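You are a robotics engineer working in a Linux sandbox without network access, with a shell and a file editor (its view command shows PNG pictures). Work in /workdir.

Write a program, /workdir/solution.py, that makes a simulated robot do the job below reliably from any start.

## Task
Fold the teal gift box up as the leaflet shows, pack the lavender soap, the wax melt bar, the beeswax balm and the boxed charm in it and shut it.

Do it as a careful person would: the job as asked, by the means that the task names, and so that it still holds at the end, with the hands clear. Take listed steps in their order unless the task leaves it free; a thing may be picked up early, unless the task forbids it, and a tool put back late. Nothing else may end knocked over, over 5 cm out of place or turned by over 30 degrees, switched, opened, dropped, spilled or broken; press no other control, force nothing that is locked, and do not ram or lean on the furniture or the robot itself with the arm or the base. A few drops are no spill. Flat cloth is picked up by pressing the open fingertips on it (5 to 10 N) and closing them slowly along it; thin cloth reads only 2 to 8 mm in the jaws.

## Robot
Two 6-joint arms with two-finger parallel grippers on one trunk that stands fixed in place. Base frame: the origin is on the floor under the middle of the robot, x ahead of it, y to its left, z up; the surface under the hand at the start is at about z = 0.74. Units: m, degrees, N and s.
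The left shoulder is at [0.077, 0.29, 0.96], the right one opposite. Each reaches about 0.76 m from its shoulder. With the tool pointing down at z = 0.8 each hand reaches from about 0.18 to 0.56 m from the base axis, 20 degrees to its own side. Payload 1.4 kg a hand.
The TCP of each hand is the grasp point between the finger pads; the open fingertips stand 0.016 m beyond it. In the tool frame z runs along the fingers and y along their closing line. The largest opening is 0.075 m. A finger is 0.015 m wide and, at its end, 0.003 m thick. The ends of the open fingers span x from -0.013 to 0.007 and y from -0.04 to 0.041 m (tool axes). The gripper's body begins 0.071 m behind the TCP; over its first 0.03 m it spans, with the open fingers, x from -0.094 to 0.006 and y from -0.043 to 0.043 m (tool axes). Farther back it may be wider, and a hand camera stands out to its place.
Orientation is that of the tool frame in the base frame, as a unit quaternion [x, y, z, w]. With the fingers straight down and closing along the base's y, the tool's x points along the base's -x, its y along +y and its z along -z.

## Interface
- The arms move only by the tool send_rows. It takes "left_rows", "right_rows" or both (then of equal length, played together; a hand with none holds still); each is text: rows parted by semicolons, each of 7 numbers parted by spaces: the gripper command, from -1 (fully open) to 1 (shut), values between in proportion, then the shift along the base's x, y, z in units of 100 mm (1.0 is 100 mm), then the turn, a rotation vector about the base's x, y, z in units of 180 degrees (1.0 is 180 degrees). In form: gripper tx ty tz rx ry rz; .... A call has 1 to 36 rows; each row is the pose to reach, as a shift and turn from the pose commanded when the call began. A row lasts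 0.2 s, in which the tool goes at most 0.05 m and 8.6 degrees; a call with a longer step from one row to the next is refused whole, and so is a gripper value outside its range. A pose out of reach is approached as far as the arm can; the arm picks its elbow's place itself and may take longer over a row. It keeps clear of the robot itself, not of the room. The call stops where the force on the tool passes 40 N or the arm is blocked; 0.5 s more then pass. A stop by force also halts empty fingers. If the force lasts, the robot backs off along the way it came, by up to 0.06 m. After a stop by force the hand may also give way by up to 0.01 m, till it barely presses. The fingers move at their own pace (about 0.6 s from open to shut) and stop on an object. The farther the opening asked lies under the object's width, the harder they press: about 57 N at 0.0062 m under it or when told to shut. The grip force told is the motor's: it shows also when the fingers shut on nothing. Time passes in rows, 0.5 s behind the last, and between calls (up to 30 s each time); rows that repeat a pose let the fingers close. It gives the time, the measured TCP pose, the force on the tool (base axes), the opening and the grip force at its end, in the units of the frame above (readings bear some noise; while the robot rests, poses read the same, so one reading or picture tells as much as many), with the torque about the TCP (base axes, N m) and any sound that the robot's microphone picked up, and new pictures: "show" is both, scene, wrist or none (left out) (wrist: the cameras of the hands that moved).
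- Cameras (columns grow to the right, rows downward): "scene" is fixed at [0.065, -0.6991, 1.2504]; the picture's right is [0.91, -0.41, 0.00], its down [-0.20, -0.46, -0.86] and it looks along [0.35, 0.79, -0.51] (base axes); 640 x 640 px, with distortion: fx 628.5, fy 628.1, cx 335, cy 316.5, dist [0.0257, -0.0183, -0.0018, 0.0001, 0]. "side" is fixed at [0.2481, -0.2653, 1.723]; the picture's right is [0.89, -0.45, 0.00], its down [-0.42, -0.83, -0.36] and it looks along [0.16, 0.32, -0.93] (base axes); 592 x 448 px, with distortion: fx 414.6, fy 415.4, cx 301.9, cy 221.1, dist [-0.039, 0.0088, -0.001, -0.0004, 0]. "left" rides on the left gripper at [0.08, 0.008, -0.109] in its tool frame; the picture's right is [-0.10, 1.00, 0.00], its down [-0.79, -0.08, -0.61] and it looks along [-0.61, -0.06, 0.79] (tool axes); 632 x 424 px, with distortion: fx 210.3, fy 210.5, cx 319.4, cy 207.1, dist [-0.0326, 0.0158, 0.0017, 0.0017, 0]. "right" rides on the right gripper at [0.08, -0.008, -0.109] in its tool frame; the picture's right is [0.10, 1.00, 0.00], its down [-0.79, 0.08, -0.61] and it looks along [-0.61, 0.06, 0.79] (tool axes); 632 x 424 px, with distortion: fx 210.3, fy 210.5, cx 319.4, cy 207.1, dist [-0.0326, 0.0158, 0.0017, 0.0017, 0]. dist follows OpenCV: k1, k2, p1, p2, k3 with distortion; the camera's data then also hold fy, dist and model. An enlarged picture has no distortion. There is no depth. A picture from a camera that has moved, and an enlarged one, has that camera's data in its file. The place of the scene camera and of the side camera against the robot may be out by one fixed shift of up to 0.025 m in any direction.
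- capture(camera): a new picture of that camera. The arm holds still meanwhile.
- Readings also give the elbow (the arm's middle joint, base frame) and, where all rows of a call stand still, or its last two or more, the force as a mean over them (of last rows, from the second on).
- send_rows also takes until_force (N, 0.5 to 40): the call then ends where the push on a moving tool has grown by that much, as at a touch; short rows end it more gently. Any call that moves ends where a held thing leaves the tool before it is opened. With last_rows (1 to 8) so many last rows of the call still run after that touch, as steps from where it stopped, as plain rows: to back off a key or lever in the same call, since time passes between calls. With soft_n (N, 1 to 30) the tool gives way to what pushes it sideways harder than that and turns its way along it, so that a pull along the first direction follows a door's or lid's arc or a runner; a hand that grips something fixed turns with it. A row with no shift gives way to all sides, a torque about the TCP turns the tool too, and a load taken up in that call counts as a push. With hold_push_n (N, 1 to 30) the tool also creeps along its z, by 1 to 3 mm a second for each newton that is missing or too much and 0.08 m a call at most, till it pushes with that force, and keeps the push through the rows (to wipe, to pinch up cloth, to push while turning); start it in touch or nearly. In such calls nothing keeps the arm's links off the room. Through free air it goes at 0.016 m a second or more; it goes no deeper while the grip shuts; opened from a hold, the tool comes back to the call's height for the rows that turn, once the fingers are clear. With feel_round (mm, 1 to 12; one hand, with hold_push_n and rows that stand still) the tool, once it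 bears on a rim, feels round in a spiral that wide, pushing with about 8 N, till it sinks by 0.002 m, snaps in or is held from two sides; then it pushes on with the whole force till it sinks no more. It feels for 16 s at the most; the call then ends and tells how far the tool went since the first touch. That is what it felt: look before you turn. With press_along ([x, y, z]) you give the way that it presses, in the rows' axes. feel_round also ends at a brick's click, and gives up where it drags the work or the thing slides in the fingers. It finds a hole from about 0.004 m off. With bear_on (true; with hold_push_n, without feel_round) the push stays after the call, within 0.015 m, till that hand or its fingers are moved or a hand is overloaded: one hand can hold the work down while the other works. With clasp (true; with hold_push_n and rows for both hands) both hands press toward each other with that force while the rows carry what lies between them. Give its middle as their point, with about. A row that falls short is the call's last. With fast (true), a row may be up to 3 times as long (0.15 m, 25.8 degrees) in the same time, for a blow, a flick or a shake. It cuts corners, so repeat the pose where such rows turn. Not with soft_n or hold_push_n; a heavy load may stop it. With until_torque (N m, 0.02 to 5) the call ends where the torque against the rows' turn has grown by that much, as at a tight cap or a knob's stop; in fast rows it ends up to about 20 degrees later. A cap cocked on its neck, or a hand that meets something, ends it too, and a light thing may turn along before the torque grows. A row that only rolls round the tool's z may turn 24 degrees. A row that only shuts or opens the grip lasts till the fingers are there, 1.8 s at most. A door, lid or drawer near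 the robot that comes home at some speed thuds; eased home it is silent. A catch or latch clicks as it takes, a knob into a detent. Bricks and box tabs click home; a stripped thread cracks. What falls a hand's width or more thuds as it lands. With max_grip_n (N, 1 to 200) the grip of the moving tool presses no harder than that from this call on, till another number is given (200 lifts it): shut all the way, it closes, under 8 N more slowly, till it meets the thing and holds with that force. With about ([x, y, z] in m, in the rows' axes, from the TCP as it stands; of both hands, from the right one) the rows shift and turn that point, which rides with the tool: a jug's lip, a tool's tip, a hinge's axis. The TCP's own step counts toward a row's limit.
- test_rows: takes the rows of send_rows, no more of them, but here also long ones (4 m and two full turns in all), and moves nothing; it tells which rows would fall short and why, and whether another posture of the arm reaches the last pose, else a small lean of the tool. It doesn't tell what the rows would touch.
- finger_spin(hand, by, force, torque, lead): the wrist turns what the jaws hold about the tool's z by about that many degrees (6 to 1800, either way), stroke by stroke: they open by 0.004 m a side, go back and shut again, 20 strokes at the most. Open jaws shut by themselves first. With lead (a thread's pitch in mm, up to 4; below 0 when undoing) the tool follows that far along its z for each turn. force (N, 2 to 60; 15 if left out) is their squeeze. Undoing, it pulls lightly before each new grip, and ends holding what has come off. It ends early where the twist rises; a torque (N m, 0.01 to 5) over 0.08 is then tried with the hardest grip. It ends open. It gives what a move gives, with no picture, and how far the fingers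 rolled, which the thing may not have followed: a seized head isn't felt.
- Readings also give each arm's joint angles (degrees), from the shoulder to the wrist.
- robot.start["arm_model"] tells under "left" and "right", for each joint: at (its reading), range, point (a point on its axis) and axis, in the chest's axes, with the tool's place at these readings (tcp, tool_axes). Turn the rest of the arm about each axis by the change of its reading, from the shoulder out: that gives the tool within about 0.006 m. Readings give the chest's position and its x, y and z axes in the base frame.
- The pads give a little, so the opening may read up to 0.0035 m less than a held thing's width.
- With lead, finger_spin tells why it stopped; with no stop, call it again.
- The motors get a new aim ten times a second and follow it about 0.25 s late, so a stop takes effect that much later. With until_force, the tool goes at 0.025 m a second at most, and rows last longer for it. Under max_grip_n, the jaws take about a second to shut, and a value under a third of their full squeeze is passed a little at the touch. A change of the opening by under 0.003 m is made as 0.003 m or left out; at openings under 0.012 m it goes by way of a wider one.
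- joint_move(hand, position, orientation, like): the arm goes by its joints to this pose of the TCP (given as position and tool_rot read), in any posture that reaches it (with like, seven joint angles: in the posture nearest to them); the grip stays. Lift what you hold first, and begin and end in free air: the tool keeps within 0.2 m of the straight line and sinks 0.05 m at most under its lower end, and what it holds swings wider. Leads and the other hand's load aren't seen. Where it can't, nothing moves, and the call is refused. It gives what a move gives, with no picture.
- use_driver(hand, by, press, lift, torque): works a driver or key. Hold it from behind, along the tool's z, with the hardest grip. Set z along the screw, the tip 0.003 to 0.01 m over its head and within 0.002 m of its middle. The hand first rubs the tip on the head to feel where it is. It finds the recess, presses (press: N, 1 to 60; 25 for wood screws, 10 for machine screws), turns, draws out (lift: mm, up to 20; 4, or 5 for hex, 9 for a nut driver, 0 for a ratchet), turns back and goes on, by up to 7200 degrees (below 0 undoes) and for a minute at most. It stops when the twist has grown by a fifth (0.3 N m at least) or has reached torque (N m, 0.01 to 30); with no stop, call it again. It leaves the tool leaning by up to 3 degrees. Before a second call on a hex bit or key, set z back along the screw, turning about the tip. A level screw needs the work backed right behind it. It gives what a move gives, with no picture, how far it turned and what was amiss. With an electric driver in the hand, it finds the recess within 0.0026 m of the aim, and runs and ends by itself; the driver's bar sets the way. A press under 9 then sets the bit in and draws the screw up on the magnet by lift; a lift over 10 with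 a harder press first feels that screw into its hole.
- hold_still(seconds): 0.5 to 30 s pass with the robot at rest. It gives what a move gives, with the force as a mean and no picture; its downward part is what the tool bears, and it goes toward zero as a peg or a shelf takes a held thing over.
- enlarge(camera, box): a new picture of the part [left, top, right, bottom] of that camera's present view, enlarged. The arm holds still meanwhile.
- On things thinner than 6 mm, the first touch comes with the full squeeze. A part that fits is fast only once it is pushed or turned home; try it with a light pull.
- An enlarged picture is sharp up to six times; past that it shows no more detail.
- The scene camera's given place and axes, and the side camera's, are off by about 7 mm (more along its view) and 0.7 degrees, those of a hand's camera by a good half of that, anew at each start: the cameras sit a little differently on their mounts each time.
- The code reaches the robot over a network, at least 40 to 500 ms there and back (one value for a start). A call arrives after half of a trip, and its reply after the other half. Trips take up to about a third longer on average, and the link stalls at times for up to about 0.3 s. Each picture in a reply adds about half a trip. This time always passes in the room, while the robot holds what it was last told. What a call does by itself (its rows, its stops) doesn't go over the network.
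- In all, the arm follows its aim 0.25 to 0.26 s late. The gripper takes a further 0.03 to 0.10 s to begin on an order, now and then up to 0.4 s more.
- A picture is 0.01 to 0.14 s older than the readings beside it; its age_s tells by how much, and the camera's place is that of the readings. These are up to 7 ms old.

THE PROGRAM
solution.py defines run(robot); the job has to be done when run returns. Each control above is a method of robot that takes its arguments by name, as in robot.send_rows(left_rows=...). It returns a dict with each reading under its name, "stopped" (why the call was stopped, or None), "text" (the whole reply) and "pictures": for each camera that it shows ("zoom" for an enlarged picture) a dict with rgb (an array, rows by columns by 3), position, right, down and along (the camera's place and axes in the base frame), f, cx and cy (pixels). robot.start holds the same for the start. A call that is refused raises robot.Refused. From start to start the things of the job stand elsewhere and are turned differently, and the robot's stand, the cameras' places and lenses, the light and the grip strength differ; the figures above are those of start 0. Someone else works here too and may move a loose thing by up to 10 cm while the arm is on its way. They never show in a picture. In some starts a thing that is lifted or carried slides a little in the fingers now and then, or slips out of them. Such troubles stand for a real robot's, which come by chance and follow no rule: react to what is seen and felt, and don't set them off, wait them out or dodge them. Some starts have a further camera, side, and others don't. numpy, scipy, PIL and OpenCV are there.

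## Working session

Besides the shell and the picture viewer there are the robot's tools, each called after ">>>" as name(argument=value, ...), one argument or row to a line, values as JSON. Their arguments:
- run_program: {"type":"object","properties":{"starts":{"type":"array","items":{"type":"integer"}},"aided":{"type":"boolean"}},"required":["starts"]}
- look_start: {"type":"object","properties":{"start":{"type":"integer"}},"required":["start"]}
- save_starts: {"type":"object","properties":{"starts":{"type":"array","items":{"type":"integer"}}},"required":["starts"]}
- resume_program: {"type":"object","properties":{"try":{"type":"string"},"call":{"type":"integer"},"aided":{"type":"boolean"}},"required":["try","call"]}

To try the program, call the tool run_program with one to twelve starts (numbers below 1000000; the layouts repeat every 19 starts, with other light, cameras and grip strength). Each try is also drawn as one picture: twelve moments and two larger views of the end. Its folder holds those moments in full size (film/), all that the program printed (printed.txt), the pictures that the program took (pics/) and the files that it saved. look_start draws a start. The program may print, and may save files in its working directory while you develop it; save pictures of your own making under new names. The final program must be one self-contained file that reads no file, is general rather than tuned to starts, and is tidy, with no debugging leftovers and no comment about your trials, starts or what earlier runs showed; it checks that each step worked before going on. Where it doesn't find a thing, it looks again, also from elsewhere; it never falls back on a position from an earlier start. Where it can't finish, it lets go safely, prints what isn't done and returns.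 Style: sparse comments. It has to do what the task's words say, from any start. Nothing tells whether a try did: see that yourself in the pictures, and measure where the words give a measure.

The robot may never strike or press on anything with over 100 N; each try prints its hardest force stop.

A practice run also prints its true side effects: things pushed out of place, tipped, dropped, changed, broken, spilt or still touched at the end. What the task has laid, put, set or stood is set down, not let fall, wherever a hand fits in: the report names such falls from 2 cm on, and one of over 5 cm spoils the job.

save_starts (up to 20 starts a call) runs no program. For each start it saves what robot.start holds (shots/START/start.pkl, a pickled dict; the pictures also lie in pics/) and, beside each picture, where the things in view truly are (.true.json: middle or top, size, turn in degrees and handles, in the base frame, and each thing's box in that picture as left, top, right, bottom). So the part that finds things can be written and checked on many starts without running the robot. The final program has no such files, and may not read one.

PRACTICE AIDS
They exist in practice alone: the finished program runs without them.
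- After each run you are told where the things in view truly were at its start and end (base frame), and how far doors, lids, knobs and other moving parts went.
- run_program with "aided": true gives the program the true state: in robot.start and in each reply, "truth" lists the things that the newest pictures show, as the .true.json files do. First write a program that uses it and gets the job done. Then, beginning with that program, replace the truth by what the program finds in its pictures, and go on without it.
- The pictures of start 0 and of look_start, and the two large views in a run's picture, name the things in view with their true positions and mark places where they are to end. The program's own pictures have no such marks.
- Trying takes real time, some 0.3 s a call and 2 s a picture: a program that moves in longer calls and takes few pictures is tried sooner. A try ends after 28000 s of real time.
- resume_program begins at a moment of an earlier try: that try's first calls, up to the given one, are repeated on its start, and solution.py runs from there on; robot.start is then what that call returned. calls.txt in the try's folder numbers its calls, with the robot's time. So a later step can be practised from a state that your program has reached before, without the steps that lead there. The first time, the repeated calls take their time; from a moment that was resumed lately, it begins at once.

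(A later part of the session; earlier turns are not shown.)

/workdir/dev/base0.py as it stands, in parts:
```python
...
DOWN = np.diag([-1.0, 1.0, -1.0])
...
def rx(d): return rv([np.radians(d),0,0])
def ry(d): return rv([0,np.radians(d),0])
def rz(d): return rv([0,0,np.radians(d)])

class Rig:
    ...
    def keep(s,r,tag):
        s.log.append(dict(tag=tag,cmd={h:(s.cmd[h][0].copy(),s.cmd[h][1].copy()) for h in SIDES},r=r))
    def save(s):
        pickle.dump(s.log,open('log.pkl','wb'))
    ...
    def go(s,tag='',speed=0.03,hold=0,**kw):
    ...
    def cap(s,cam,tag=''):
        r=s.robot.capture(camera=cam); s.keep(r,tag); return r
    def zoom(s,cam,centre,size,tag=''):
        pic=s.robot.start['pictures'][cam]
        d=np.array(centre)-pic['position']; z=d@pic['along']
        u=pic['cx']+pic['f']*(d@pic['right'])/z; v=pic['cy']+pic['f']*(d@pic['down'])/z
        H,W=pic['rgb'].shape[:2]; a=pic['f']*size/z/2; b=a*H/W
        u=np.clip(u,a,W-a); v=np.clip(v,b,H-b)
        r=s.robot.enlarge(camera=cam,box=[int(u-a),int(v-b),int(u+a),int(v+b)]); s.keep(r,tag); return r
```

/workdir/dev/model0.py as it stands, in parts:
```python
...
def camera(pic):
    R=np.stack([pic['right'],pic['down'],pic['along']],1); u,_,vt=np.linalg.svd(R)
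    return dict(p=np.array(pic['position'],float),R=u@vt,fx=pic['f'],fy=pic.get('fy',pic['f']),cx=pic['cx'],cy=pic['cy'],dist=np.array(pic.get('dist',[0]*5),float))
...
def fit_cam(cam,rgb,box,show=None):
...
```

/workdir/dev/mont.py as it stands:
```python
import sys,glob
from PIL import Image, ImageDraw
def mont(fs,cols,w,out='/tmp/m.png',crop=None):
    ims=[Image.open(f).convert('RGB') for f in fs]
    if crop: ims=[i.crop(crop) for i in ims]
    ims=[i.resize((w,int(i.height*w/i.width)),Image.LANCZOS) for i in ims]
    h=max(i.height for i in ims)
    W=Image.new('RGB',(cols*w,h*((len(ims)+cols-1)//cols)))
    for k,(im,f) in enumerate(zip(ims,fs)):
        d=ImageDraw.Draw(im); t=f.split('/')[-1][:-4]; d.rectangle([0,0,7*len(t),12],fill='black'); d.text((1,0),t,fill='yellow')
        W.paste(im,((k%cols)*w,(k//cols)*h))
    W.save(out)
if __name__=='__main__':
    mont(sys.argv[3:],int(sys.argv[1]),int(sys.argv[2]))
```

View /tmp/m.png

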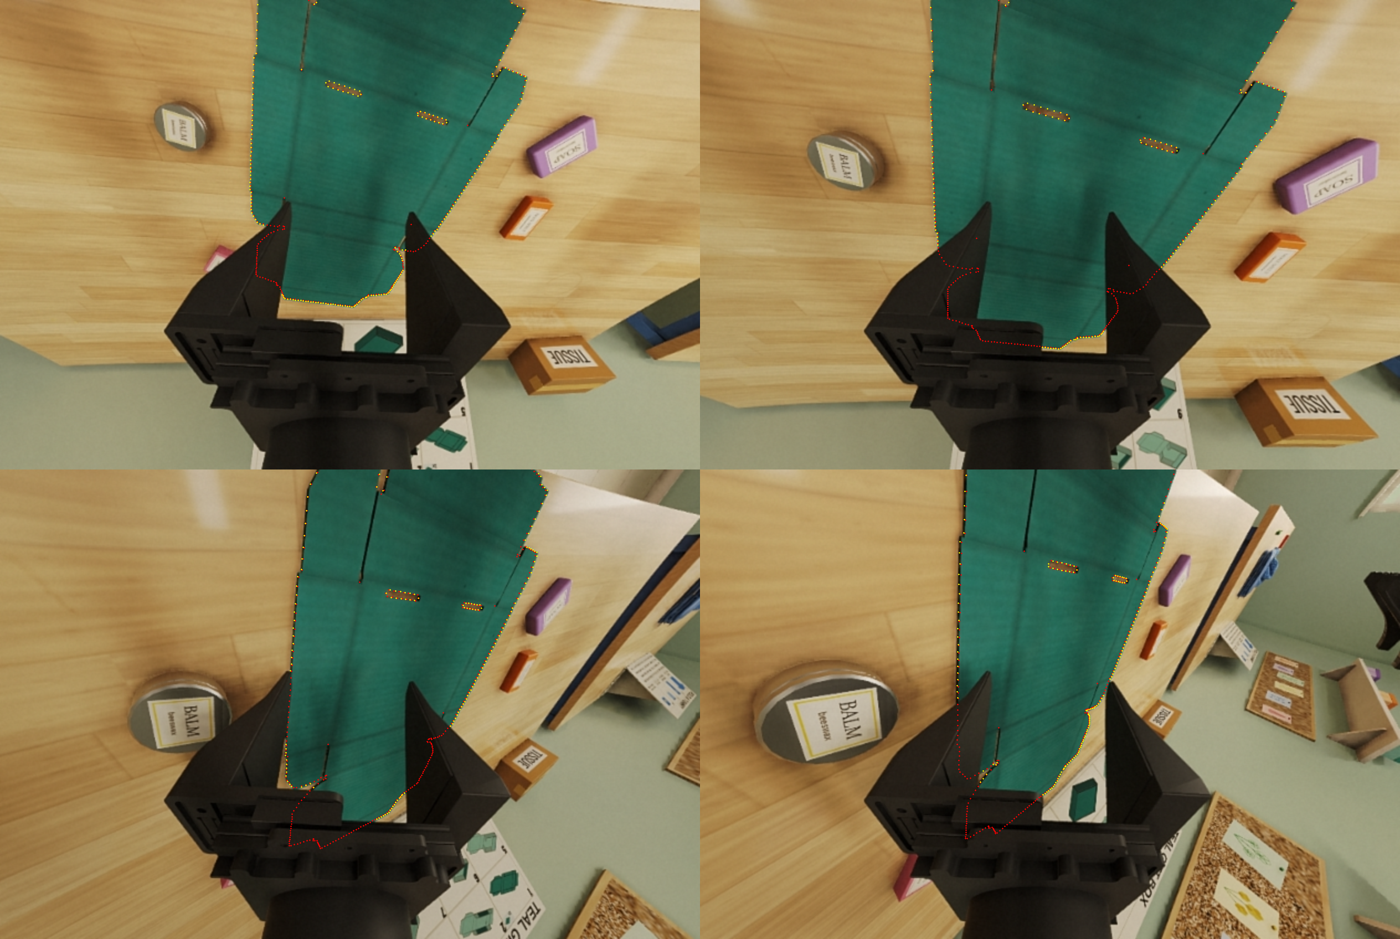

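```bash
cd /workdir; cat > dev/kin0.py <<'E'
import numpy as np
from scipy.spatial.transform import Rotation as Rot
def rv(v):
    return cv2.Rodrigues(np.asarray(v,float))[0]
def rlog(R): return Rot.from_matrix(R).as_rotvec()
import cv2
class Kin:
    def __init__(s,start,h):
        m=start['arm_model'][h]; k=[0,1,3,4,5,6]
        s.at=np.radians(m['at'])[k]; s.lim=np.radians(m['range'])[k]
        c=np.array([0,0,0.96])
        s.pt=np.array(m['point'])[k]+c; s.ax=np.array(m['axis'],float)[k]; s.ax/=np.linalg.norm(s.ax,axis=1)[:,None]
        s.tcp=np.array(m['tcp'])+c; u,_,vt=np.linalg.svd(np.array(m['tool_axes']).T); s.R=u@vt
    def fk(s,q,full=False):
        R=np.eye(3); t=np.zeros(3); pts=[];axs=[]
        for p,a,d in zip(s.pt,s.ax,q-s.at):
            pts.append(R@p+t); axs.append(R@a)
            Q=rv(a*d); t=t+R@(p-Q@p); R=R@Q
        p=R@s.tcp+t; R=R@s.R
        if full:
            pts=np.array(pts);axs=np.array(axs)
            return p,R,np.vstack([np.cross(axs,p-pts).T,axs.T]),pts,axs
        return p,R
    def ik(s,p,R,q=None,it=30):
        q=s.at.copy() if q is None else q.copy()
        for i in range(it):
            a,A,J,_,_=s.fk(q,True); e=np.r_[p-a,rlog(R@A.T)]
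            if np.abs(e).max()<1e-6: break
            d=np.linalg.solve(J.T@J+1e-5*np.eye(6),J.T@e); q+=d*min(1,0.4/np.abs(d).max())
        return q,np.abs(e).max()
E
cat > dev/a2.py <<'E'
import sys; sys.path.insert(0,'dev')
from model0 import *
from kin0 import *
import pickle
from scipy.optimize import least_squares
np.set_printoptions(suppress=True,linewidth=200)
L=pickle.load(open('runs/004_start6/log.pkl','rb'))
box=(np.array([0.386,-0.015]),np.radians(-100))
for h in('left','right'):
    K=Kin(L[0]['r'],h); D=[]
    for e in L:
        if h in e['r'].get('pictures',{}):
            pic=e['r']['pictures'][h]; c0=camera(pic); c,n,m=fit_cam(c0,pic['rgb'],box)
            p=np.array(e['r'][h+'_position']); R=Rot.from_quat(e['r'][h+'_tool_rot']).as_matrix()
            qr=np.radians(e['r'][h+'_joint angles'])[[0,1,3,4,5,6]]
            q,_=K.ik(p,R,qr); qc,_=K.ik(*e['cmd'][h],qr)
            print('ik-read',np.degrees(q-qr).round(2),'cmd-read',np.degrees(qc-q).round(2),'cam',(R.T@(c0['p']-p)).round(4))
            D.append((q,R.T@(c0['p']-p),R.T@c0['R'],c))
    def res(x):
        o=[]
        for q,cp,cR,c in D:
            p,R=K.fk(q+x[:6]); dR=c['R']@(R@rv(x[9:12])@cR).T
            pc=p+R@(cp+x[6:9])
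            o.append(np.r_[(c['p']+dR@(p-pc)-p)*1000,np.degrees(rlog(dR))])
        return np.array(o)
    s=least_squares(lambda x:np.r_[(res(x)*[1,1,1,3,3,3]).ravel(),x[:6]/0.03,x[6:9]/0.004,x[9:]/0.007],np.zeros(12))
    print(h,np.degrees(s.x[:6]).round(2),(s.x[6:9]*1000).round(1),np.degrees(s.x[9:]).round(2)); print(res(s.x).round(1))
E
python3 dev/a2.py
```

```text
ik-read [-0.04 -0.02  0.08  0.01  0.04  0.1 ] cmd-read [0. 0. 0. 0. 0. 0.] cam [ 0.0804  0.0094 -0.1097]
ik-read [-0.01 -0.11  0.13 -0.09 -0.04  0.02] cmd-read [ 0.32  1.61 -1.77  1.24 -0.06  1.59] cam [ 0.0801  0.0092 -0.1097]
ik-read [-0.06 -0.01  0.09 -0.03  0.    0.08] cmd-read [ 0.07  0.9   0.99 -2.54 -0.1   0.53] cam [ 0.0802  0.0093 -0.1097]
ik-read [ 0.02 -0.1   0.28 -0.29 -0.03 -0.  ] cmd-read [-0.27  1.61 -0.83  2.45 -0.17 -0.96] cam [ 0.0803  0.0093 -0.1102]
ik-read [ 0.04 -0.07  0.11 -0.09  0.   -0.01] cmd-read [-0.41 -1.6   0.45 -2.99 -3.35 -1.47] cam [ 0.08    0.0088 -0.1107]
ik-read [-0.01  0.04 -0.06  0.18 -0.03 -0.02] cmd-read [-0.18  1.12  0.74 -2.03 -3.29 -0.88] cam [ 0.0804  0.0088 -0.1106]
ik-read [ 0.05  0.03 -0.09  0.05 -0.03  0.06] cmd-read [ 0.47  1.   -0.77  1.2   2.33 -1.35] cam [ 0.0817  0.0085 -0.1097]
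ik-read [ 0.02 -0.    0.03  0.02 -0.   -0.03] cmd-read [-0.35 -1.59  0.86 -1.01  0.4   3.2 ] cam [ 0.0788  0.0086 -0.1098]
ik-read [ 0.06  0.06 -0.01 -0.01  0.02  0.02] cmd-read [ 0.33 -0.07  1.13 -2.56  1.04 -2.74] cam [ 0.0799  0.0095 -0.1097]
ik-read [-0.03 -0.06  0.07  0.03  0.03 -0.05] cmd-read [-0.36  1.37 -1.37  2.68 -2.02 -0.99] cam [ 0.0802  0.0094 -0.1096]
ik-read [-0.   -0.01  0.09 -0.12  0.01  0.04] cmd-read [ 0.51 -1.3   0.49 -1.15  1.39  0.77] cam [ 0.0804  0.0094 -0.1099]
ik-read [-0.02 -0.07  0.08 -0.05  0.09  0.04] cmd-read [ 0.43 -1.23  0.3  -0.32  0.61  0.67] cam [ 0.0803  0.0092 -0.11  ]
ik-read [ 0.04 -0.02  0.07 -0.08 -0.03  0.04] cmd-read [ 0.65 -2.27  1.87 -1.17  0.53  8.45] cam [ 0.0787  0.0085 -0.1097]
left [ 0.89 -1.58  3.   -5.1  -1.34 -0.95] [ 1.3  3.3 -0.2] [-0.12 -1.06  0.03]
[[-5.7  0.8  6.9 -0.3  0.   0.2]
 [-1.8  0.9  0.9 -0.1 -0.   0.2]
 [-0.   0.4 -1.1 -0.   0.2  0.4]
 [-2.5  1.8 -0.8 -0.4 -0.7  0.2]
 [ 1.6  2.6 -0.2  0.7 -0.4  0.1]
 [ 2.5  2.5  0.2  0.4 -1.3  0.3]
 [-3.3 -3.5 -0.8  0.2  0.   0.4]
 [-1.   1.1 -0.2 -0.6 -0.2 -0.9]
 [ 0.8 -0.6  1.   0.5  0.4  0.6]
 [ 0.4 -3.3 -4.9 -0.5 -0.8  0. ]
 [-0.7 -0.2 -2.1 -0.   0.4  0.1]
 [ 0.1 -0.7 -2.   0.2  0.2  0.3]
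 [-0.1  1.8 -0.2 -0.7 -0.4 -0.1]]
ik-read [-0.04  0.01 -0.01  0.   -0.01  0.1 ] cmd-read [0. 0. 0. 0. 0. 0.] cam [ 0.0793 -0.007  -0.1104]
ik-read [-0.08 -0.02  0.04 -0.03 -0.13 -0.13] cmd-read [ 0.39  1.23 -1.34  1.11  0.84  1.64] cam [ 0.0795 -0.0061 -0.1103]
ik-read [-0.01  0.03 -0.11  0.15  0.01  0.04] cmd-read [ 0.03  0.78  1.15 -2.69  0.7   0.37] cam [ 0.0796 -0.0068 -0.11  ]
ik-read [ 0.06 -0.02  0.12 -0.06  0.06  0.06] cmd-read [-0.31  1.45 -1.36  2.36  0.55 -1.01] cam [ 0.0792 -0.0072 -0.1104]
ik-read [ 0.03 -0.04  0.01  0.16  0.02 -0.01] cmd-read [-0.21 -1.54  0.83 -3.41 -3.36 -1.27] cam [ 0.0796 -0.0066 -0.1095]
ik-read [ 0.01  0.06 -0.01  0.03  0.01  0.01] cmd-read [-0.21  1.18  0.56 -1.76 -3.43 -0.71] cam [ 0.0796 -0.0063 -0.1093]
ik-read [ 0.01 -0.03  0.13 -0.08 -0.03 -0.02] cmd-read [ 0.21  1.55 -1.52  1.55  2.53 -1.26] cam [ 0.0788 -0.0079 -0.1103]
ik-read [-0.03 -0.08  0.03 -0.07 -0.07 -0.04] cmd-read [-0.11 -1.71  1.   -0.99  0.57  2.11] cam [ 0.0811 -0.0065 -0.11  ]
ik-read [-0.06 -0.03  0.06 -0.02 -0.02  0.04] cmd-read [ 0.24 -0.19  0.52 -2.31  0.99 -2.66] cam [ 0.079  -0.0067 -0.1099]
ik-read [ 0.01 -0.11  0.1  -0.11  0.01  0.02] cmd-read [-0.2   1.13 -0.95  2.75 -2.1  -0.86] cam [ 0.0795 -0.0067 -0.1106]
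ik-read [ 0.02  0.04 -0.06  0.07  0.06  0.04] cmd-read [ 0.29 -1.34  1.09 -2.31  1.54  0.67] cam [ 0.0794 -0.0071 -0.11  ]
ik-read [-0.03 -0.03  0.02  0.06  0.06  0.03] cmd-read [ 0.24 -1.27  0.61 -0.5   0.55  0.48] cam [ 0.0795 -0.0067 -0.1103]
ik-read [-0.01  0.13 -0.1   0.15  0.06 -0.06] cmd-read [ 0.13 -1.4   0.51 -0.49  0.45 -0.51] cam [ 0.0794 -0.0082 -0.1102]
right [ 0.07 -0.92  2.27 -2.81 -1.05  0.37] [ 6.7  0.3 -3.5] [-0.23 -0.5  -0.  ]
[[-5.1 -0.5  5.   0.2 -0.3 -0.1]
 [-1.7  0.1  1.2  0.2 -0.2  0.2]
 [-0.4 -0.8  0.4  0.1  0.1 -0.1]
 [-2.6 -1.1 -1.3  0.2 -0.3 -0. ]
 [ 2.  -2.5 -0.4 -0.5 -0.2  0.2]
 [ 3.2 -2.8  0.3 -0.4 -0.8  0.3]
 [-2.3  2.3 -0.3  0.2 -0.2 -0.5]
 [ 0.6 -0.8  0.   0.6 -0.3  0.5]
 [ 0.6 -0.4  0.1  0.2  0.4 -0.7]
 [ 0.5  1.9 -3.5  0.4 -0.9  0.1]
 [-0.8 -0.6 -1.2  0.1  0.6 -0.1]
 [ 0.2 -0.7 -1.6  0.1  0.1 -0.2]
 [-2.8  0.7 -1.7 -0.5 -0.6 -0.3]]
```

```bash
cd /workdir; cat > dev/e2.py <<'E'
def run(robot):
    g=Rig(robot); rng=np.random.default_rng(1)
    box=[t for t in robot.start['truth'] if t['name']=='teal gift box'][0]['centre']
    g.go('away',left=[([0.30,0.36,0.97],DOWN,-1)],right=[([0.30,-0.36,0.97],DOWN,-1)])
    for h,sg in (('right',-1),('left',1)):
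        K=Kin(robot.start,h); n=0
        while n<26:
            R=rx(-sg*rng.uniform(-15,55))@ry(rng.uniform(-30,25))@rz(rng.uniform(-70,70))@DOWN
            p=np.array([box[0]+rng.uniform(-0.06,0.08),box[1]+sg*rng.uniform(-0.02,0.12),rng.uniform(0.83,0.88)])
            q,e=K.ik(p,R)
            if e>1e-4 or (q<K.lim[:,0]+.1).any() or (q>K.lim[:,1]-.1).any(): continue
            n+=1
            g.go('cal',show='wrist',**{h:[(p,R,-1)]})
        p=np.array([box[0],box[1]+0.05*sg,0.85]); g.go('c',**{h:[(p,DOWN,-1)]})
        q0,_=K.ik(p,DOWN)
        for k in range(50):
            q=q0+rng.normal(size=6)*np.radians([1,2,2,4,4,4])
            g.go('fr',hold=int(rng.integers(0,2))*3,**{h:[(*K.fk(q),-1)]})
            if k%5==0: g.cap(h,'frpic')
            if k%10==1: g.last=robot.hold_still(seconds=3); g.keep(g.last,'still')
        for gr in(-1,1):
            g.go('c',hold=4,**{h:[(p,DOWN,gr)]})
            g.keep(robot.enlarge(camera=h,box=[230,150,390,257]),'tips')
        if h=='left':
            for a,gr in((0,1),(-90,1),(-90,-1)):
                g.go('c',hold=4,**{h:[(p,rz(a)@rx(0)@DOWN,gr)]})
                g.zoom('scene',p+[0,0,0.03],0.2,'grip')
        g.go('away',**{h:[([0.30,0.36*sg,0.97],DOWN,-1)]})
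    g.save()
E
cat dev/base0.py dev/kin0.py dev/e2.py > solution.py
```

```text
(no output)
```

>>> run_program(
  starts=[6,15],
  aided=true,
)

```text
start 6: the program ran to its end; ended at 316 s after 201 calls; force stops 0; side effects: none; picture: runs/005_start6/film.png
truly, at the start (base frame, m): teal gift box middle [0.386, -0.015, 0.741], turned -100.0 degrees; lavender soap middle [0.34, 0.211, 0.749], turned -44.0 degrees; teal gift box inside top [0.388, -0.015, 0.743], turned -100.0 degrees; wax melt bar middle [0.445, 0.23, 0.748], turned -3.0 degrees; beeswax balm middle [0.358, -0.214, 0.749], turned -13.0 degrees; boxed charm middle [0.567, -0.224, 0.748], turned -34.0 degrees; teal gift box right front ear middle [0.267, -0.11, 0.741], turned to -0.0 degrees (shut 90.0, open 0.0); teal gift box left front ear middle [0.305, 0.115, 0.741], turned to -0.0 degrees (shut 90.0, open 0.0); teal gift box right side middle [0.367, -0.127, 0.741], turned to 0.0 degrees (shut 90.0, open 0.0); teal gift box left side middle [0.406, 0.098, 0.741], turned to 0.0 degrees (shut 90.0, open 0.0); teal gift box front wall middle [0.288, 0.002, 0.741], turned to -0.0 degrees (shut 90.0, open 0.0); teal gift box wall top middle [0.263, 0.006, 0.741], turned to -0.0 degrees (shut 90.0, open 0.0); teal gift box inner wall middle [0.238, 0.011, 0.741], turned to -0.0 degrees (shut 90.0, open 0.0); teal gift box right back ear middle [0.464, -0.144, 0.741], turned to 0.0 degrees (shut 90.0, open 0.0); teal gift box left back ear middle [0.503, 0.081, 0.741], turned to 0.0 degrees (shut 90.0, open 0.0); teal gift box back wall middle [0.484, -0.032, 0.741], turned to -0.0 degrees (shut 90.0, open 0.0)
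truly, at the end (base frame, m): teal gift box middle [0.386, -0.015, 0.741], turned -100.0 degrees; lavender soap middle [0.34, 0.211, 0.749], turned -44.0 degrees; teal gift box inside top [0.388, -0.015, 0.743], turned -100.0 degrees; wax melt bar middle [0.445, 0.23, 0.748], turned -3.0 degrees; beeswax balm middle [0.358, -0.214, 0.749], turned -13.0 degrees; boxed charm middle [0.567, -0.224, 0.748], turned -34.0 degrees; teal gift box left front ear middle [0.305, 0.115, 0.741], turned to -0.0 degrees (shut 90.0, open 0.0); teal gift box right side middle [0.367, -0.127, 0.741], turned to 0.0 degrees (shut 90.0, open 0.0); teal gift box right front ear middle [0.267, -0.11, 0.741], turned to -0.0 degrees (shut 90.0, open 0.0); teal gift box right back ear middle [0.464, -0.144, 0.741], turned to 0.0 degrees (shut 90.0, open 0.0); teal gift box left side middle [0.406, 0.098, 0.741], turned to 0.0 degrees (shut 90.0, open 0.0); teal gift box right lid wing middle [0.562, -0.151, 0.741], turned to 0.0 degrees (shut 90.0, open 0.0); teal gift box left back ear middle [0.503, 0.081, 0.741], turned to 0.0 degrees (shut 90.0, open 0.0); teal gift box inner wall middle [0.238, 0.011, 0.741], turned to -0.0 degrees (shut 90.0, open 0.0); teal gift box wall top middle [0.263, 0.006, 0.741], turned to -0.0 degrees (shut 90.0, open 0.0); teal gift box front wall middle [0.288, 0.002, 0.741], turned to -0.0 degrees (shut 90.0, open 0.0)
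truly, parts that move: teal gift box right front ear turns from 90 (shut) to 0 (open) degrees: -0 at the start, -0 to -0 on the way, -0 at the end; teal gift box left front ear turns from 90 (shut) to 0 (open) degrees: -0 at the start, -0 to -0 on the way, -0 at the end; teal gift box right side turns from 90 (shut) to 0 (open) degrees: 0 at the start, 0 to 0 on the way, 0 at the end; teal gift box left side turns from 90 (shut) to 0 (open) degrees: 0 at the start, 0 to 0 on the way, 0 at the end; teal gift box front wall turns from 90 (shut) to 0 (open) degrees: -0 at the start, -0 to -0 on the way, -0 at the end; teal gift box wall top turns from 90 (shut) to 0 (open) degrees: -0 at the start, -0 to -0 on the way, -0 at the end; teal gift box inner wall turns from 90 (shut) to 0 (open) degrees: -0 at the start, -0 to -0 on the way, -0 at the end; teal gift box right back ear turns from 90 (shut) to 0 (open) degrees: 0 at the start, 0 to 0 on the way, 0 at the end

start 15: the program ran to its end; ended at 309 s after 201 calls; force stops 0; side effects: none; picture: runs/005_start15/film.png
truly, at the start (base frame, m): teal gift box middle [0.397, 0.058, 0.741], turned -101.0 degrees; lavender soap middle [0.335, 0.296, 0.749], turned 76.0 degrees; teal gift box inside top [0.399, 0.058, 0.743], turned -101.0 degrees; wax melt bar middle [0.584, 0.235, 0.748], turned -92.0 degrees; beeswax balm middle [0.302, -0.153, 0.749], turned -6.0 degrees; boxed charm middle [0.344, -0.28, 0.748], turned -56.0 degrees; teal gift box right side middle [0.376, -0.054, 0.741], turned to -0.0 degrees (shut 90.0, open 0.0); teal gift box right front ear middle [0.276, -0.034, 0.741], turned to 0.0 degrees (shut 90.0, open 0.0); teal gift box right back ear middle [0.472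, -0.072, 0.741], turned to 0.0 degrees (shut 90.0, open 0.0); teal gift box front wall middle [0.299, 0.077, 0.741], turned to 0.0 degrees (shut 90.0, open 0.0); teal gift box wall top middle [0.274, 0.082, 0.741], turned to 0.0 degrees (shut 90.0, open 0.0); teal gift box inner wall middle [0.249, 0.087, 0.741], turned to 0.0 degrees (shut 90.0, open 0.0); teal gift box back wall middle [0.495, 0.04, 0.741], turned to 0.0 degrees (shut 90.0, open 0.0); teal gift box right lid wing middle [0.57, -0.081, 0.742], turned to 0.0 degrees (shut 90.0, open 0.0); teal gift box left side middle [0.418, 0.171, 0.741], turned to -0.0 degrees (shut 90.0, open 0.0); teal gift box left front ear middle [0.318, 0.19, 0.741], turned to 0.0 degrees (shut 90.0, open 0.0)
truly, at the end (base frame, m): teal gift box middle [0.397, 0.058, 0.741], turned -101.0 degrees; lavender soap middle [0.335, 0.296, 0.749], turned 76.0 degrees; teal gift box inside top [0.399, 0.058, 0.743], turned -101.0 degrees; wax melt bar middle [0.584, 0.235, 0.748], turned -92.0 degrees; beeswax balm middle [0.302, -0.153, 0.749], turned -6.0 degrees; boxed charm middle [0.344, -0.28, 0.748], turned -56.0 degrees; teal gift box left front ear middle [0.318, 0.19, 0.741], turned to 0.0 degrees (shut 90.0, open 0.0); teal gift box left side middle [0.418, 0.171, 0.741], turned to -0.0 degrees (shut 90.0, open 0.0); teal gift box inner wall middle [0.249, 0.087, 0.741], turned to 0.0 degrees (shut 90.0, open 0.0); teal gift box wall top middle [0.274, 0.082, 0.741], turned to 0.0 degrees (shut 90.0, open 0.0); teal gift box front wall middle [0.299, 0.077, 0.741], turned to 0.0 degrees (shut 90.0, open 0.0); teal gift box left back ear middle [0.515, 0.152, 0.741], turned to 0.0 degrees (shut 90.0, open 0.0);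 teal gift box right side middle [0.376, -0.054, 0.741], turned to -0.0 degrees (shut 90.0, open 0.0); teal gift box right front ear middle [0.276, -0.034, 0.741], turned to 0.0 degrees (shut 90.0, open 0.0); teal gift box right back ear middle [0.472, -0.072, 0.741], turned to 0.0 degrees (shut 90.0, open 0.0); teal gift box back wall middle [0.495, 0.04, 0.741], turned to 0.0 degrees (shut 90.0, open 0.0)
truly, parts that move: teal gift box right side turns from 90 (shut) to 0 (open) degrees: -0 at the start, -0 to -0 on the way, -0 at the end; teal gift box right front ear turns from 90 (shut) to 0 (open) degrees: 0 at the start, 0 to 0 on the way, 0 at the end; teal gift box right back ear turns from 90 (shut) to 0 (open) degrees: 0 at the start, 0 to 0 on the way, 0 at the end; teal gift box front wall turns from 90 (shut) to 0 (open) degrees: 0 at the start, 0 to 0 on the way, 0 at the end; teal gift box wall top turns from 90 (shut) to 0 (open) degrees: 0 at the start, 0 to 0 on the way, 0 at the end; teal gift box inner wall turns from 90 (shut) to 0 (open) degrees: 0 at the start, 0 to 0 on the way, 0 at the end; teal gift box back wall turns from 90 (shut) to 0 (open) degrees: 0 at the start, 0 to 0 on the way, 0 at the end; teal gift box right lid wing turns from 90 (shut) to 0 (open) degrees: 0 at the start, 0 to 0 on the way, 0 at the end
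```

```bash
cd /workdir; ls runs/; python3 dev/mont.py 4 480 runs/005_start6/pics/*zoom.png runs/006_start15/pics/*zoom.png
```

```text
002_start0
003_start3
004_start6
005_start15
005_start6Traceback (most recent call last):
  File "/workdir/dev/mont.py", line 14, in <module>
    mont(sys.argv[3:],int(sys.argv[1]),int(sys.argv[2]))
    ~~~~^^^^^^^^^^^^^^^^^^^^^^^^^^^^^^^^^^^^^^^^^^^^^^^^
  File "/workdir/dev/mont.py", line 4, in mont
    ims=[Image.open(f).convert('RGB') for f in fs]
         ~~~~~~~~~~^^^
    fp = builtins.open(filename, "rb")
FileNotFoundError: [Errno 2] No such file or directory: 'runs/006_start15/pics/*zoom.png'
```

```bash
cd /workdir; python3 dev/mont.py 4 480 runs/005_start6/pics/*zoom.png runs/005_start15/pics/*zoom.png
cat > dev/a3.py <<'E'
import sys; sys.path.insert(0,'dev')
from model0 import *
from kin0 import *
import pickle
np.set_printoptions(suppress=True,linewidth=200)
out={}
for run,box in(('005_start6',(np.array([0.386,-0.015]),np.radians(-100))),('005_start15',(np.array([0.397,0.058]),np.radians(-101)))):
  L=pickle.load(open(f'runs/{run}/log.pkl','rb'))
  for h in('left','right'):
    K=Kin(L[0]['r'],h); D=[]; last=None
    for e in L:
        r=e['r']
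        if h+'_position' in r: last=r
        r0=last
        p=np.array(r0[h+'_position']); R=Rot.from_quat(r0[h+'_tool_rot']).as_matrix()
        qr=np.radians(r0[h+'_joint angles'])[[0,1,3,4,5,6]]
        q,_=K.ik(p,R,qr); qc,_=K.ik(*e['cmd'][h],qr)
        d=dict(tag=e['tag'],q=q,qr=qr,qc=qc,p=p,R=R,F=r0[h+'_wrist_force'],M=r0[h+'_moment'],t=r0['time'])
        if h in r.get('pictures',{}):
            pic=r['pictures'][h]; c0=camera(pic); c,n,m=fit_cam(c0,pic['rgb'],box)
            d.update(c0=c0,c=c,n=n,m=m)
        D.append(d)
    out[run,h]=(K,D)
pickle.dump(out,open('dev/cal.pkl','wb'))
for k,(K,D) in list(out.items())[1::2]:
    print(k); F=[i for i,d in enumerate(D) if d['tag'] in('fr','still') and np.abs(d['q']-D[i-1]['q']).max()>1e-4]
    for i in F[:22]:
        d=D[i]; print(d['tag'][0],round(d['t']-D[i-1]['t'],1),'want',np.degrees(d['qc']-D[i-1]['q']).round(1),'left',np.degrees(d['qc']-d['q']).round(1),d['F'])
E
python3 dev/a3.py
```

```text
('005_start6', 'right')
f 1.1 want [-0.9  2.7  1.4  3.3  1.8 -6. ] left [-0.2  1.3  0.4  0.9  0.8 -1. ] [-0.8, -0.1, 1.3]
f 1.8 want [ 1.   1.8 -4.5 -4.2  0.5 -3.4] left [ 0.   1.2 -0.8 -0.7  0.4 -0.7] [-3.5, -2.1, -0.3]
s 3.7 want [ 0.   1.2 -0.8 -0.7  0.4 -0.7] left [ 0.   1.2 -0.7 -0.8  0.4 -0.8] [-2.8, -2.2, -1.1]
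f 1.3 want [  0.1  -1.5   4.1   6.2 -10.8   5.6] left [ 0.2 -1.2  0.7  0.5 -1.5  1. ] [2.6, 1.5, -0.5]
f 1.3 want [ 1.1  0.  -0.6 -7.6 16.6  8.9] left [ 0.3 -0.1 -0.5 -1.4  2.4  1.2] [-1.2, -1.0, -1.0]
f 1.0 want [-1.9  0.4 -3.   2.7 -9.9  0.6] left [-0.5  0.3 -0.9  1.  -2.6 -0.2] [-2.4, -1.3, -1.8]
f 1.7 want [ 0.3  0.6 -0.8  0.1  0.2 -8.2] left [ 0.1  0.5 -0.5 -0.6  0.6 -0.5] [-1.9, -1.0, -0.3]
f 1.6 want [-0.8 -1.4  0.3 -0.9  3.1 -1.1] left [-0.2 -1.3  0.2 -0.8  0.7 -0.2] [0.1, 1.2, -0.8]
f 1.5 want [ 0.7 -0.7 -0.7 -1.6 -4.6  3. ] left [ 0.4 -0.7 -0.6 -1.  -0.8  0.8] [-0.7, -0.4, -0.6]
f 1.0 want [-0.5 -1.9  1.5  2.7  2.6 -9.4] left [-0.2 -1.9  1.4  0.5  1.  -1.7] [3.0, 2.8, 0.1]
f 1.7 want [ 1.2 -3.2  2.2 -3.9 -1.9  6.7] left [ 0.4 -1.7  1.4 -1.1 -0.9  0.8] [5.4, 2.1, -0.7]
f 1.0 want [-0.   1.5 -3.3  8.9  1.2 -5.8] left [ 0.1  1.3 -0.5  1.6  0.8 -1.1] [-3.0, -0.9, 0.4]
f 1.0 want [-0.1  1.5  2.  -5.9  4.2  2.1] left [-0.   1.1  1.4 -2.4  1.3  1.4] [0.0, -0.7, 1.0]
s 3.7 want [-0.   1.1  1.4 -2.4  1.3  1.4] left [ 0.   0.8  1.4 -1.3  0.8  0.8] [-0.1, 0.8, 1.4]
f 1.4 want [ 1.1 -0.8  0.3 -0.7  1.6  2.9] left [ 0.3 -0.7  0.3 -0.5  0.7  0.7] [2.4, 0.7, 0.0]
f 1.7 want [ 0.3 -3.2 -0.1 -0.6 -6.5  1.7] left [ 0.3 -1.  -0.4 -0.4 -1.   0.9] [0.2, 1.3, -1.1]
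f 1.6 want [-0.3  4.3 -0.1 -3.   5.8 -9. ] left [-0.2  1.1  0.1 -0.5  0.6 -0.5] [-0.2, -1.0, 0.9]
f 1.1 want [-0.9 -2.2  3.6  1.9 -7.8 11.9] left [-0.5 -1.9  1.1  0.2 -2.2  2.2] [3.0, 3.5, -1.0]
f 1.6 want [ 1.  -1.3 -1.2  2.3  1.3  1.5] left [ 0.3 -0.9 -1.   0.4  0.7 -0.1] [-1.6, -0.1, -1.3]
f 1.1 want [-1.3 -2.8 -0.9 -5.1  8.3 -1.3] left [-0.1 -1.2 -1.1 -1.2  1.9 -0.5] [-0.5, 0.4, -1.4]
f 1.0 want [ 1.3  1.8 -0.1 -0.8  0.6  6. ] left [ 0.2  0.9 -0.1 -0.3 -0.4  1.4] [-3.7, -1.9, -0.9]
f 0.9 want [-1.2  0.3 -1.5  0.1 -2.5 -6.9] left [-0.6  0.1 -1.2  0.  -1.3 -2.4] [-3.0, -0.8, -1.1]
('005_start15', 'right')
f 1.6 want [-1.2  2.3 -3.3  8.   4.7 -9.6] left [-0.5  1.2 -0.8  0.4  0.5 -0.4] [-4.0, -3.0, -0.7]
f 1.5 want [-0.5  3.1  0.4 -2.3 -7.6 17.7] left [-0.5  1.1  0.6 -0.8 -1.4  2.4] [0.7, 0.5, 1.0]
s 3.6 want [-0.5  1.1  0.6 -0.8 -1.4  2.4] left [-0.5  1.   0.3 -0.4 -0.7  0.5] [-0.9, -0.5, 0.8]
f 1.9 want [  3.2  -3.3   0.7  -5.3   3.4 -11.8] left [ 0.1 -1.3  0.3 -0.7  0.1 -0.6] [4.4, 3.6, 0.1]
f 1.4 want [-2.9  0.2  0.5 -0.6 -0.7  2.3] left [-0.2  0.4 -0.5  0.1 -0.6  0.6] [-2.4, -1.9, -0.8]
f 1.4 want [ 0.6 -1.3 -2.4  1.8 -1.   3.1] left [ 0.3 -1.3 -0.5  0.1 -0.7  0.6] [-0.6, -0.8, -1.9]
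f 0.8 want [ 1.2  0.4  0.1 -1.7 -1.5 -4.7] left [ 0.4  0.2  0.3 -1.1 -1.  -1.6] [1.7, 0.5, 0.7]
f 1.6 want [ 0.2 -1.4 -0.9  3.   2.8  1.9] left [ 0.  -1.3 -0.8  0.9  0.4  0.7] [2.4, 2.0, -1.7]
f 1.5 want [-0.1  1.5 -2.1  2.5 -4.  -2.2] left [ 0.   1.4 -0.8  0.2 -0.8 -0.4] [-4.6, -3.7, -1.0]
f 1.0 want [-0.3  0.5  2.5 -9.4  9.3  1.6] left [-0.1  0.5  1.2 -2.3  2.   0.9] [0.7, 1.6, 0.6]
f 1.6 want [ 0.4  0.1  1.5  2.7 -5.5  4.3] left [ 0.1  0.2  1.   0.3 -1.   0.7] [2.5, 1.1, 0.9]
f 1.4 want [-1.2  2.3 -0.5 -1.9 -0.5  1.5] left [-0.1  1.6 -0.6 -0.5 -0.2  0.6] [-3.0, -1.3, 0.4]
f 1.2 want [-0.2  1.5 -3.1 -1.2 -0.4 -6.6] left [-0.2  1.5 -1.7 -0.3 -0.4 -1. ] [-5.1, -3.4, -0.1]
s 3.6 want [-0.2  1.5 -1.7 -0.3 -0.4 -1. ] left [-0.2  1.4 -1.2 -0.5 -0.4 -0.3] [-4.7, -3.8, 0.0]
f 0.8 want [ 0.7  0.   4.1 -0.  -3.1  6.5] left [ 0.3 -0.1  0.3 -0.1 -1.5  2. ] [1.8, 0.8, 0.2]
f 1.6 want [ 3.4 -1.4 -3.   7.   0.9 -6.4] left [ 0.2 -1.4 -0.9  0.6  0.3 -0.4] [-0.2, 0.6, -1.5]
f 1.6 want [-2.3  1.7 -0.3 -4.   2.4  3.1] left [-0.2  1.6 -0.5 -0.7  0.6  0.5] [-2.9, -2.8, 0.0]
f 1.1 want [-0.6 -1.5 -2.4 -0.4 -4.9  8.1] left [-0.5 -1.5 -0.2 -0.4 -1.3  1.7] [2.0, 1.9, 0.0]
f 1.7 want [-0.5  1.4  2.8  1.6 -0.9  0.3] left [-0.5  1.3  0.6  0.7 -0.3 -0.6] [-0.1, -0.2, 1.8]
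f 0.9 want [-1.  -1.4 -0.  -2.3  0.  -2.7] left [-0.6 -1.3  0.1 -1.3 -0.1 -1.1] [0.7, 0.9, -0.7]
f 1.0 want [-0.5  2.7  0.4  1.9  6.5 -2.9] left [-0.6  1.6  0.2  1.1  1.3 -0.8] [-2.8, -1.5, 0.0]
f 1.6 want [-0.9 -2.9 -0.6 -0.6 -8.1  0.3] left [-0.5 -2.   0.2 -0.8 -1.   0.4] [-1.1, -0.5, -1.9]
```

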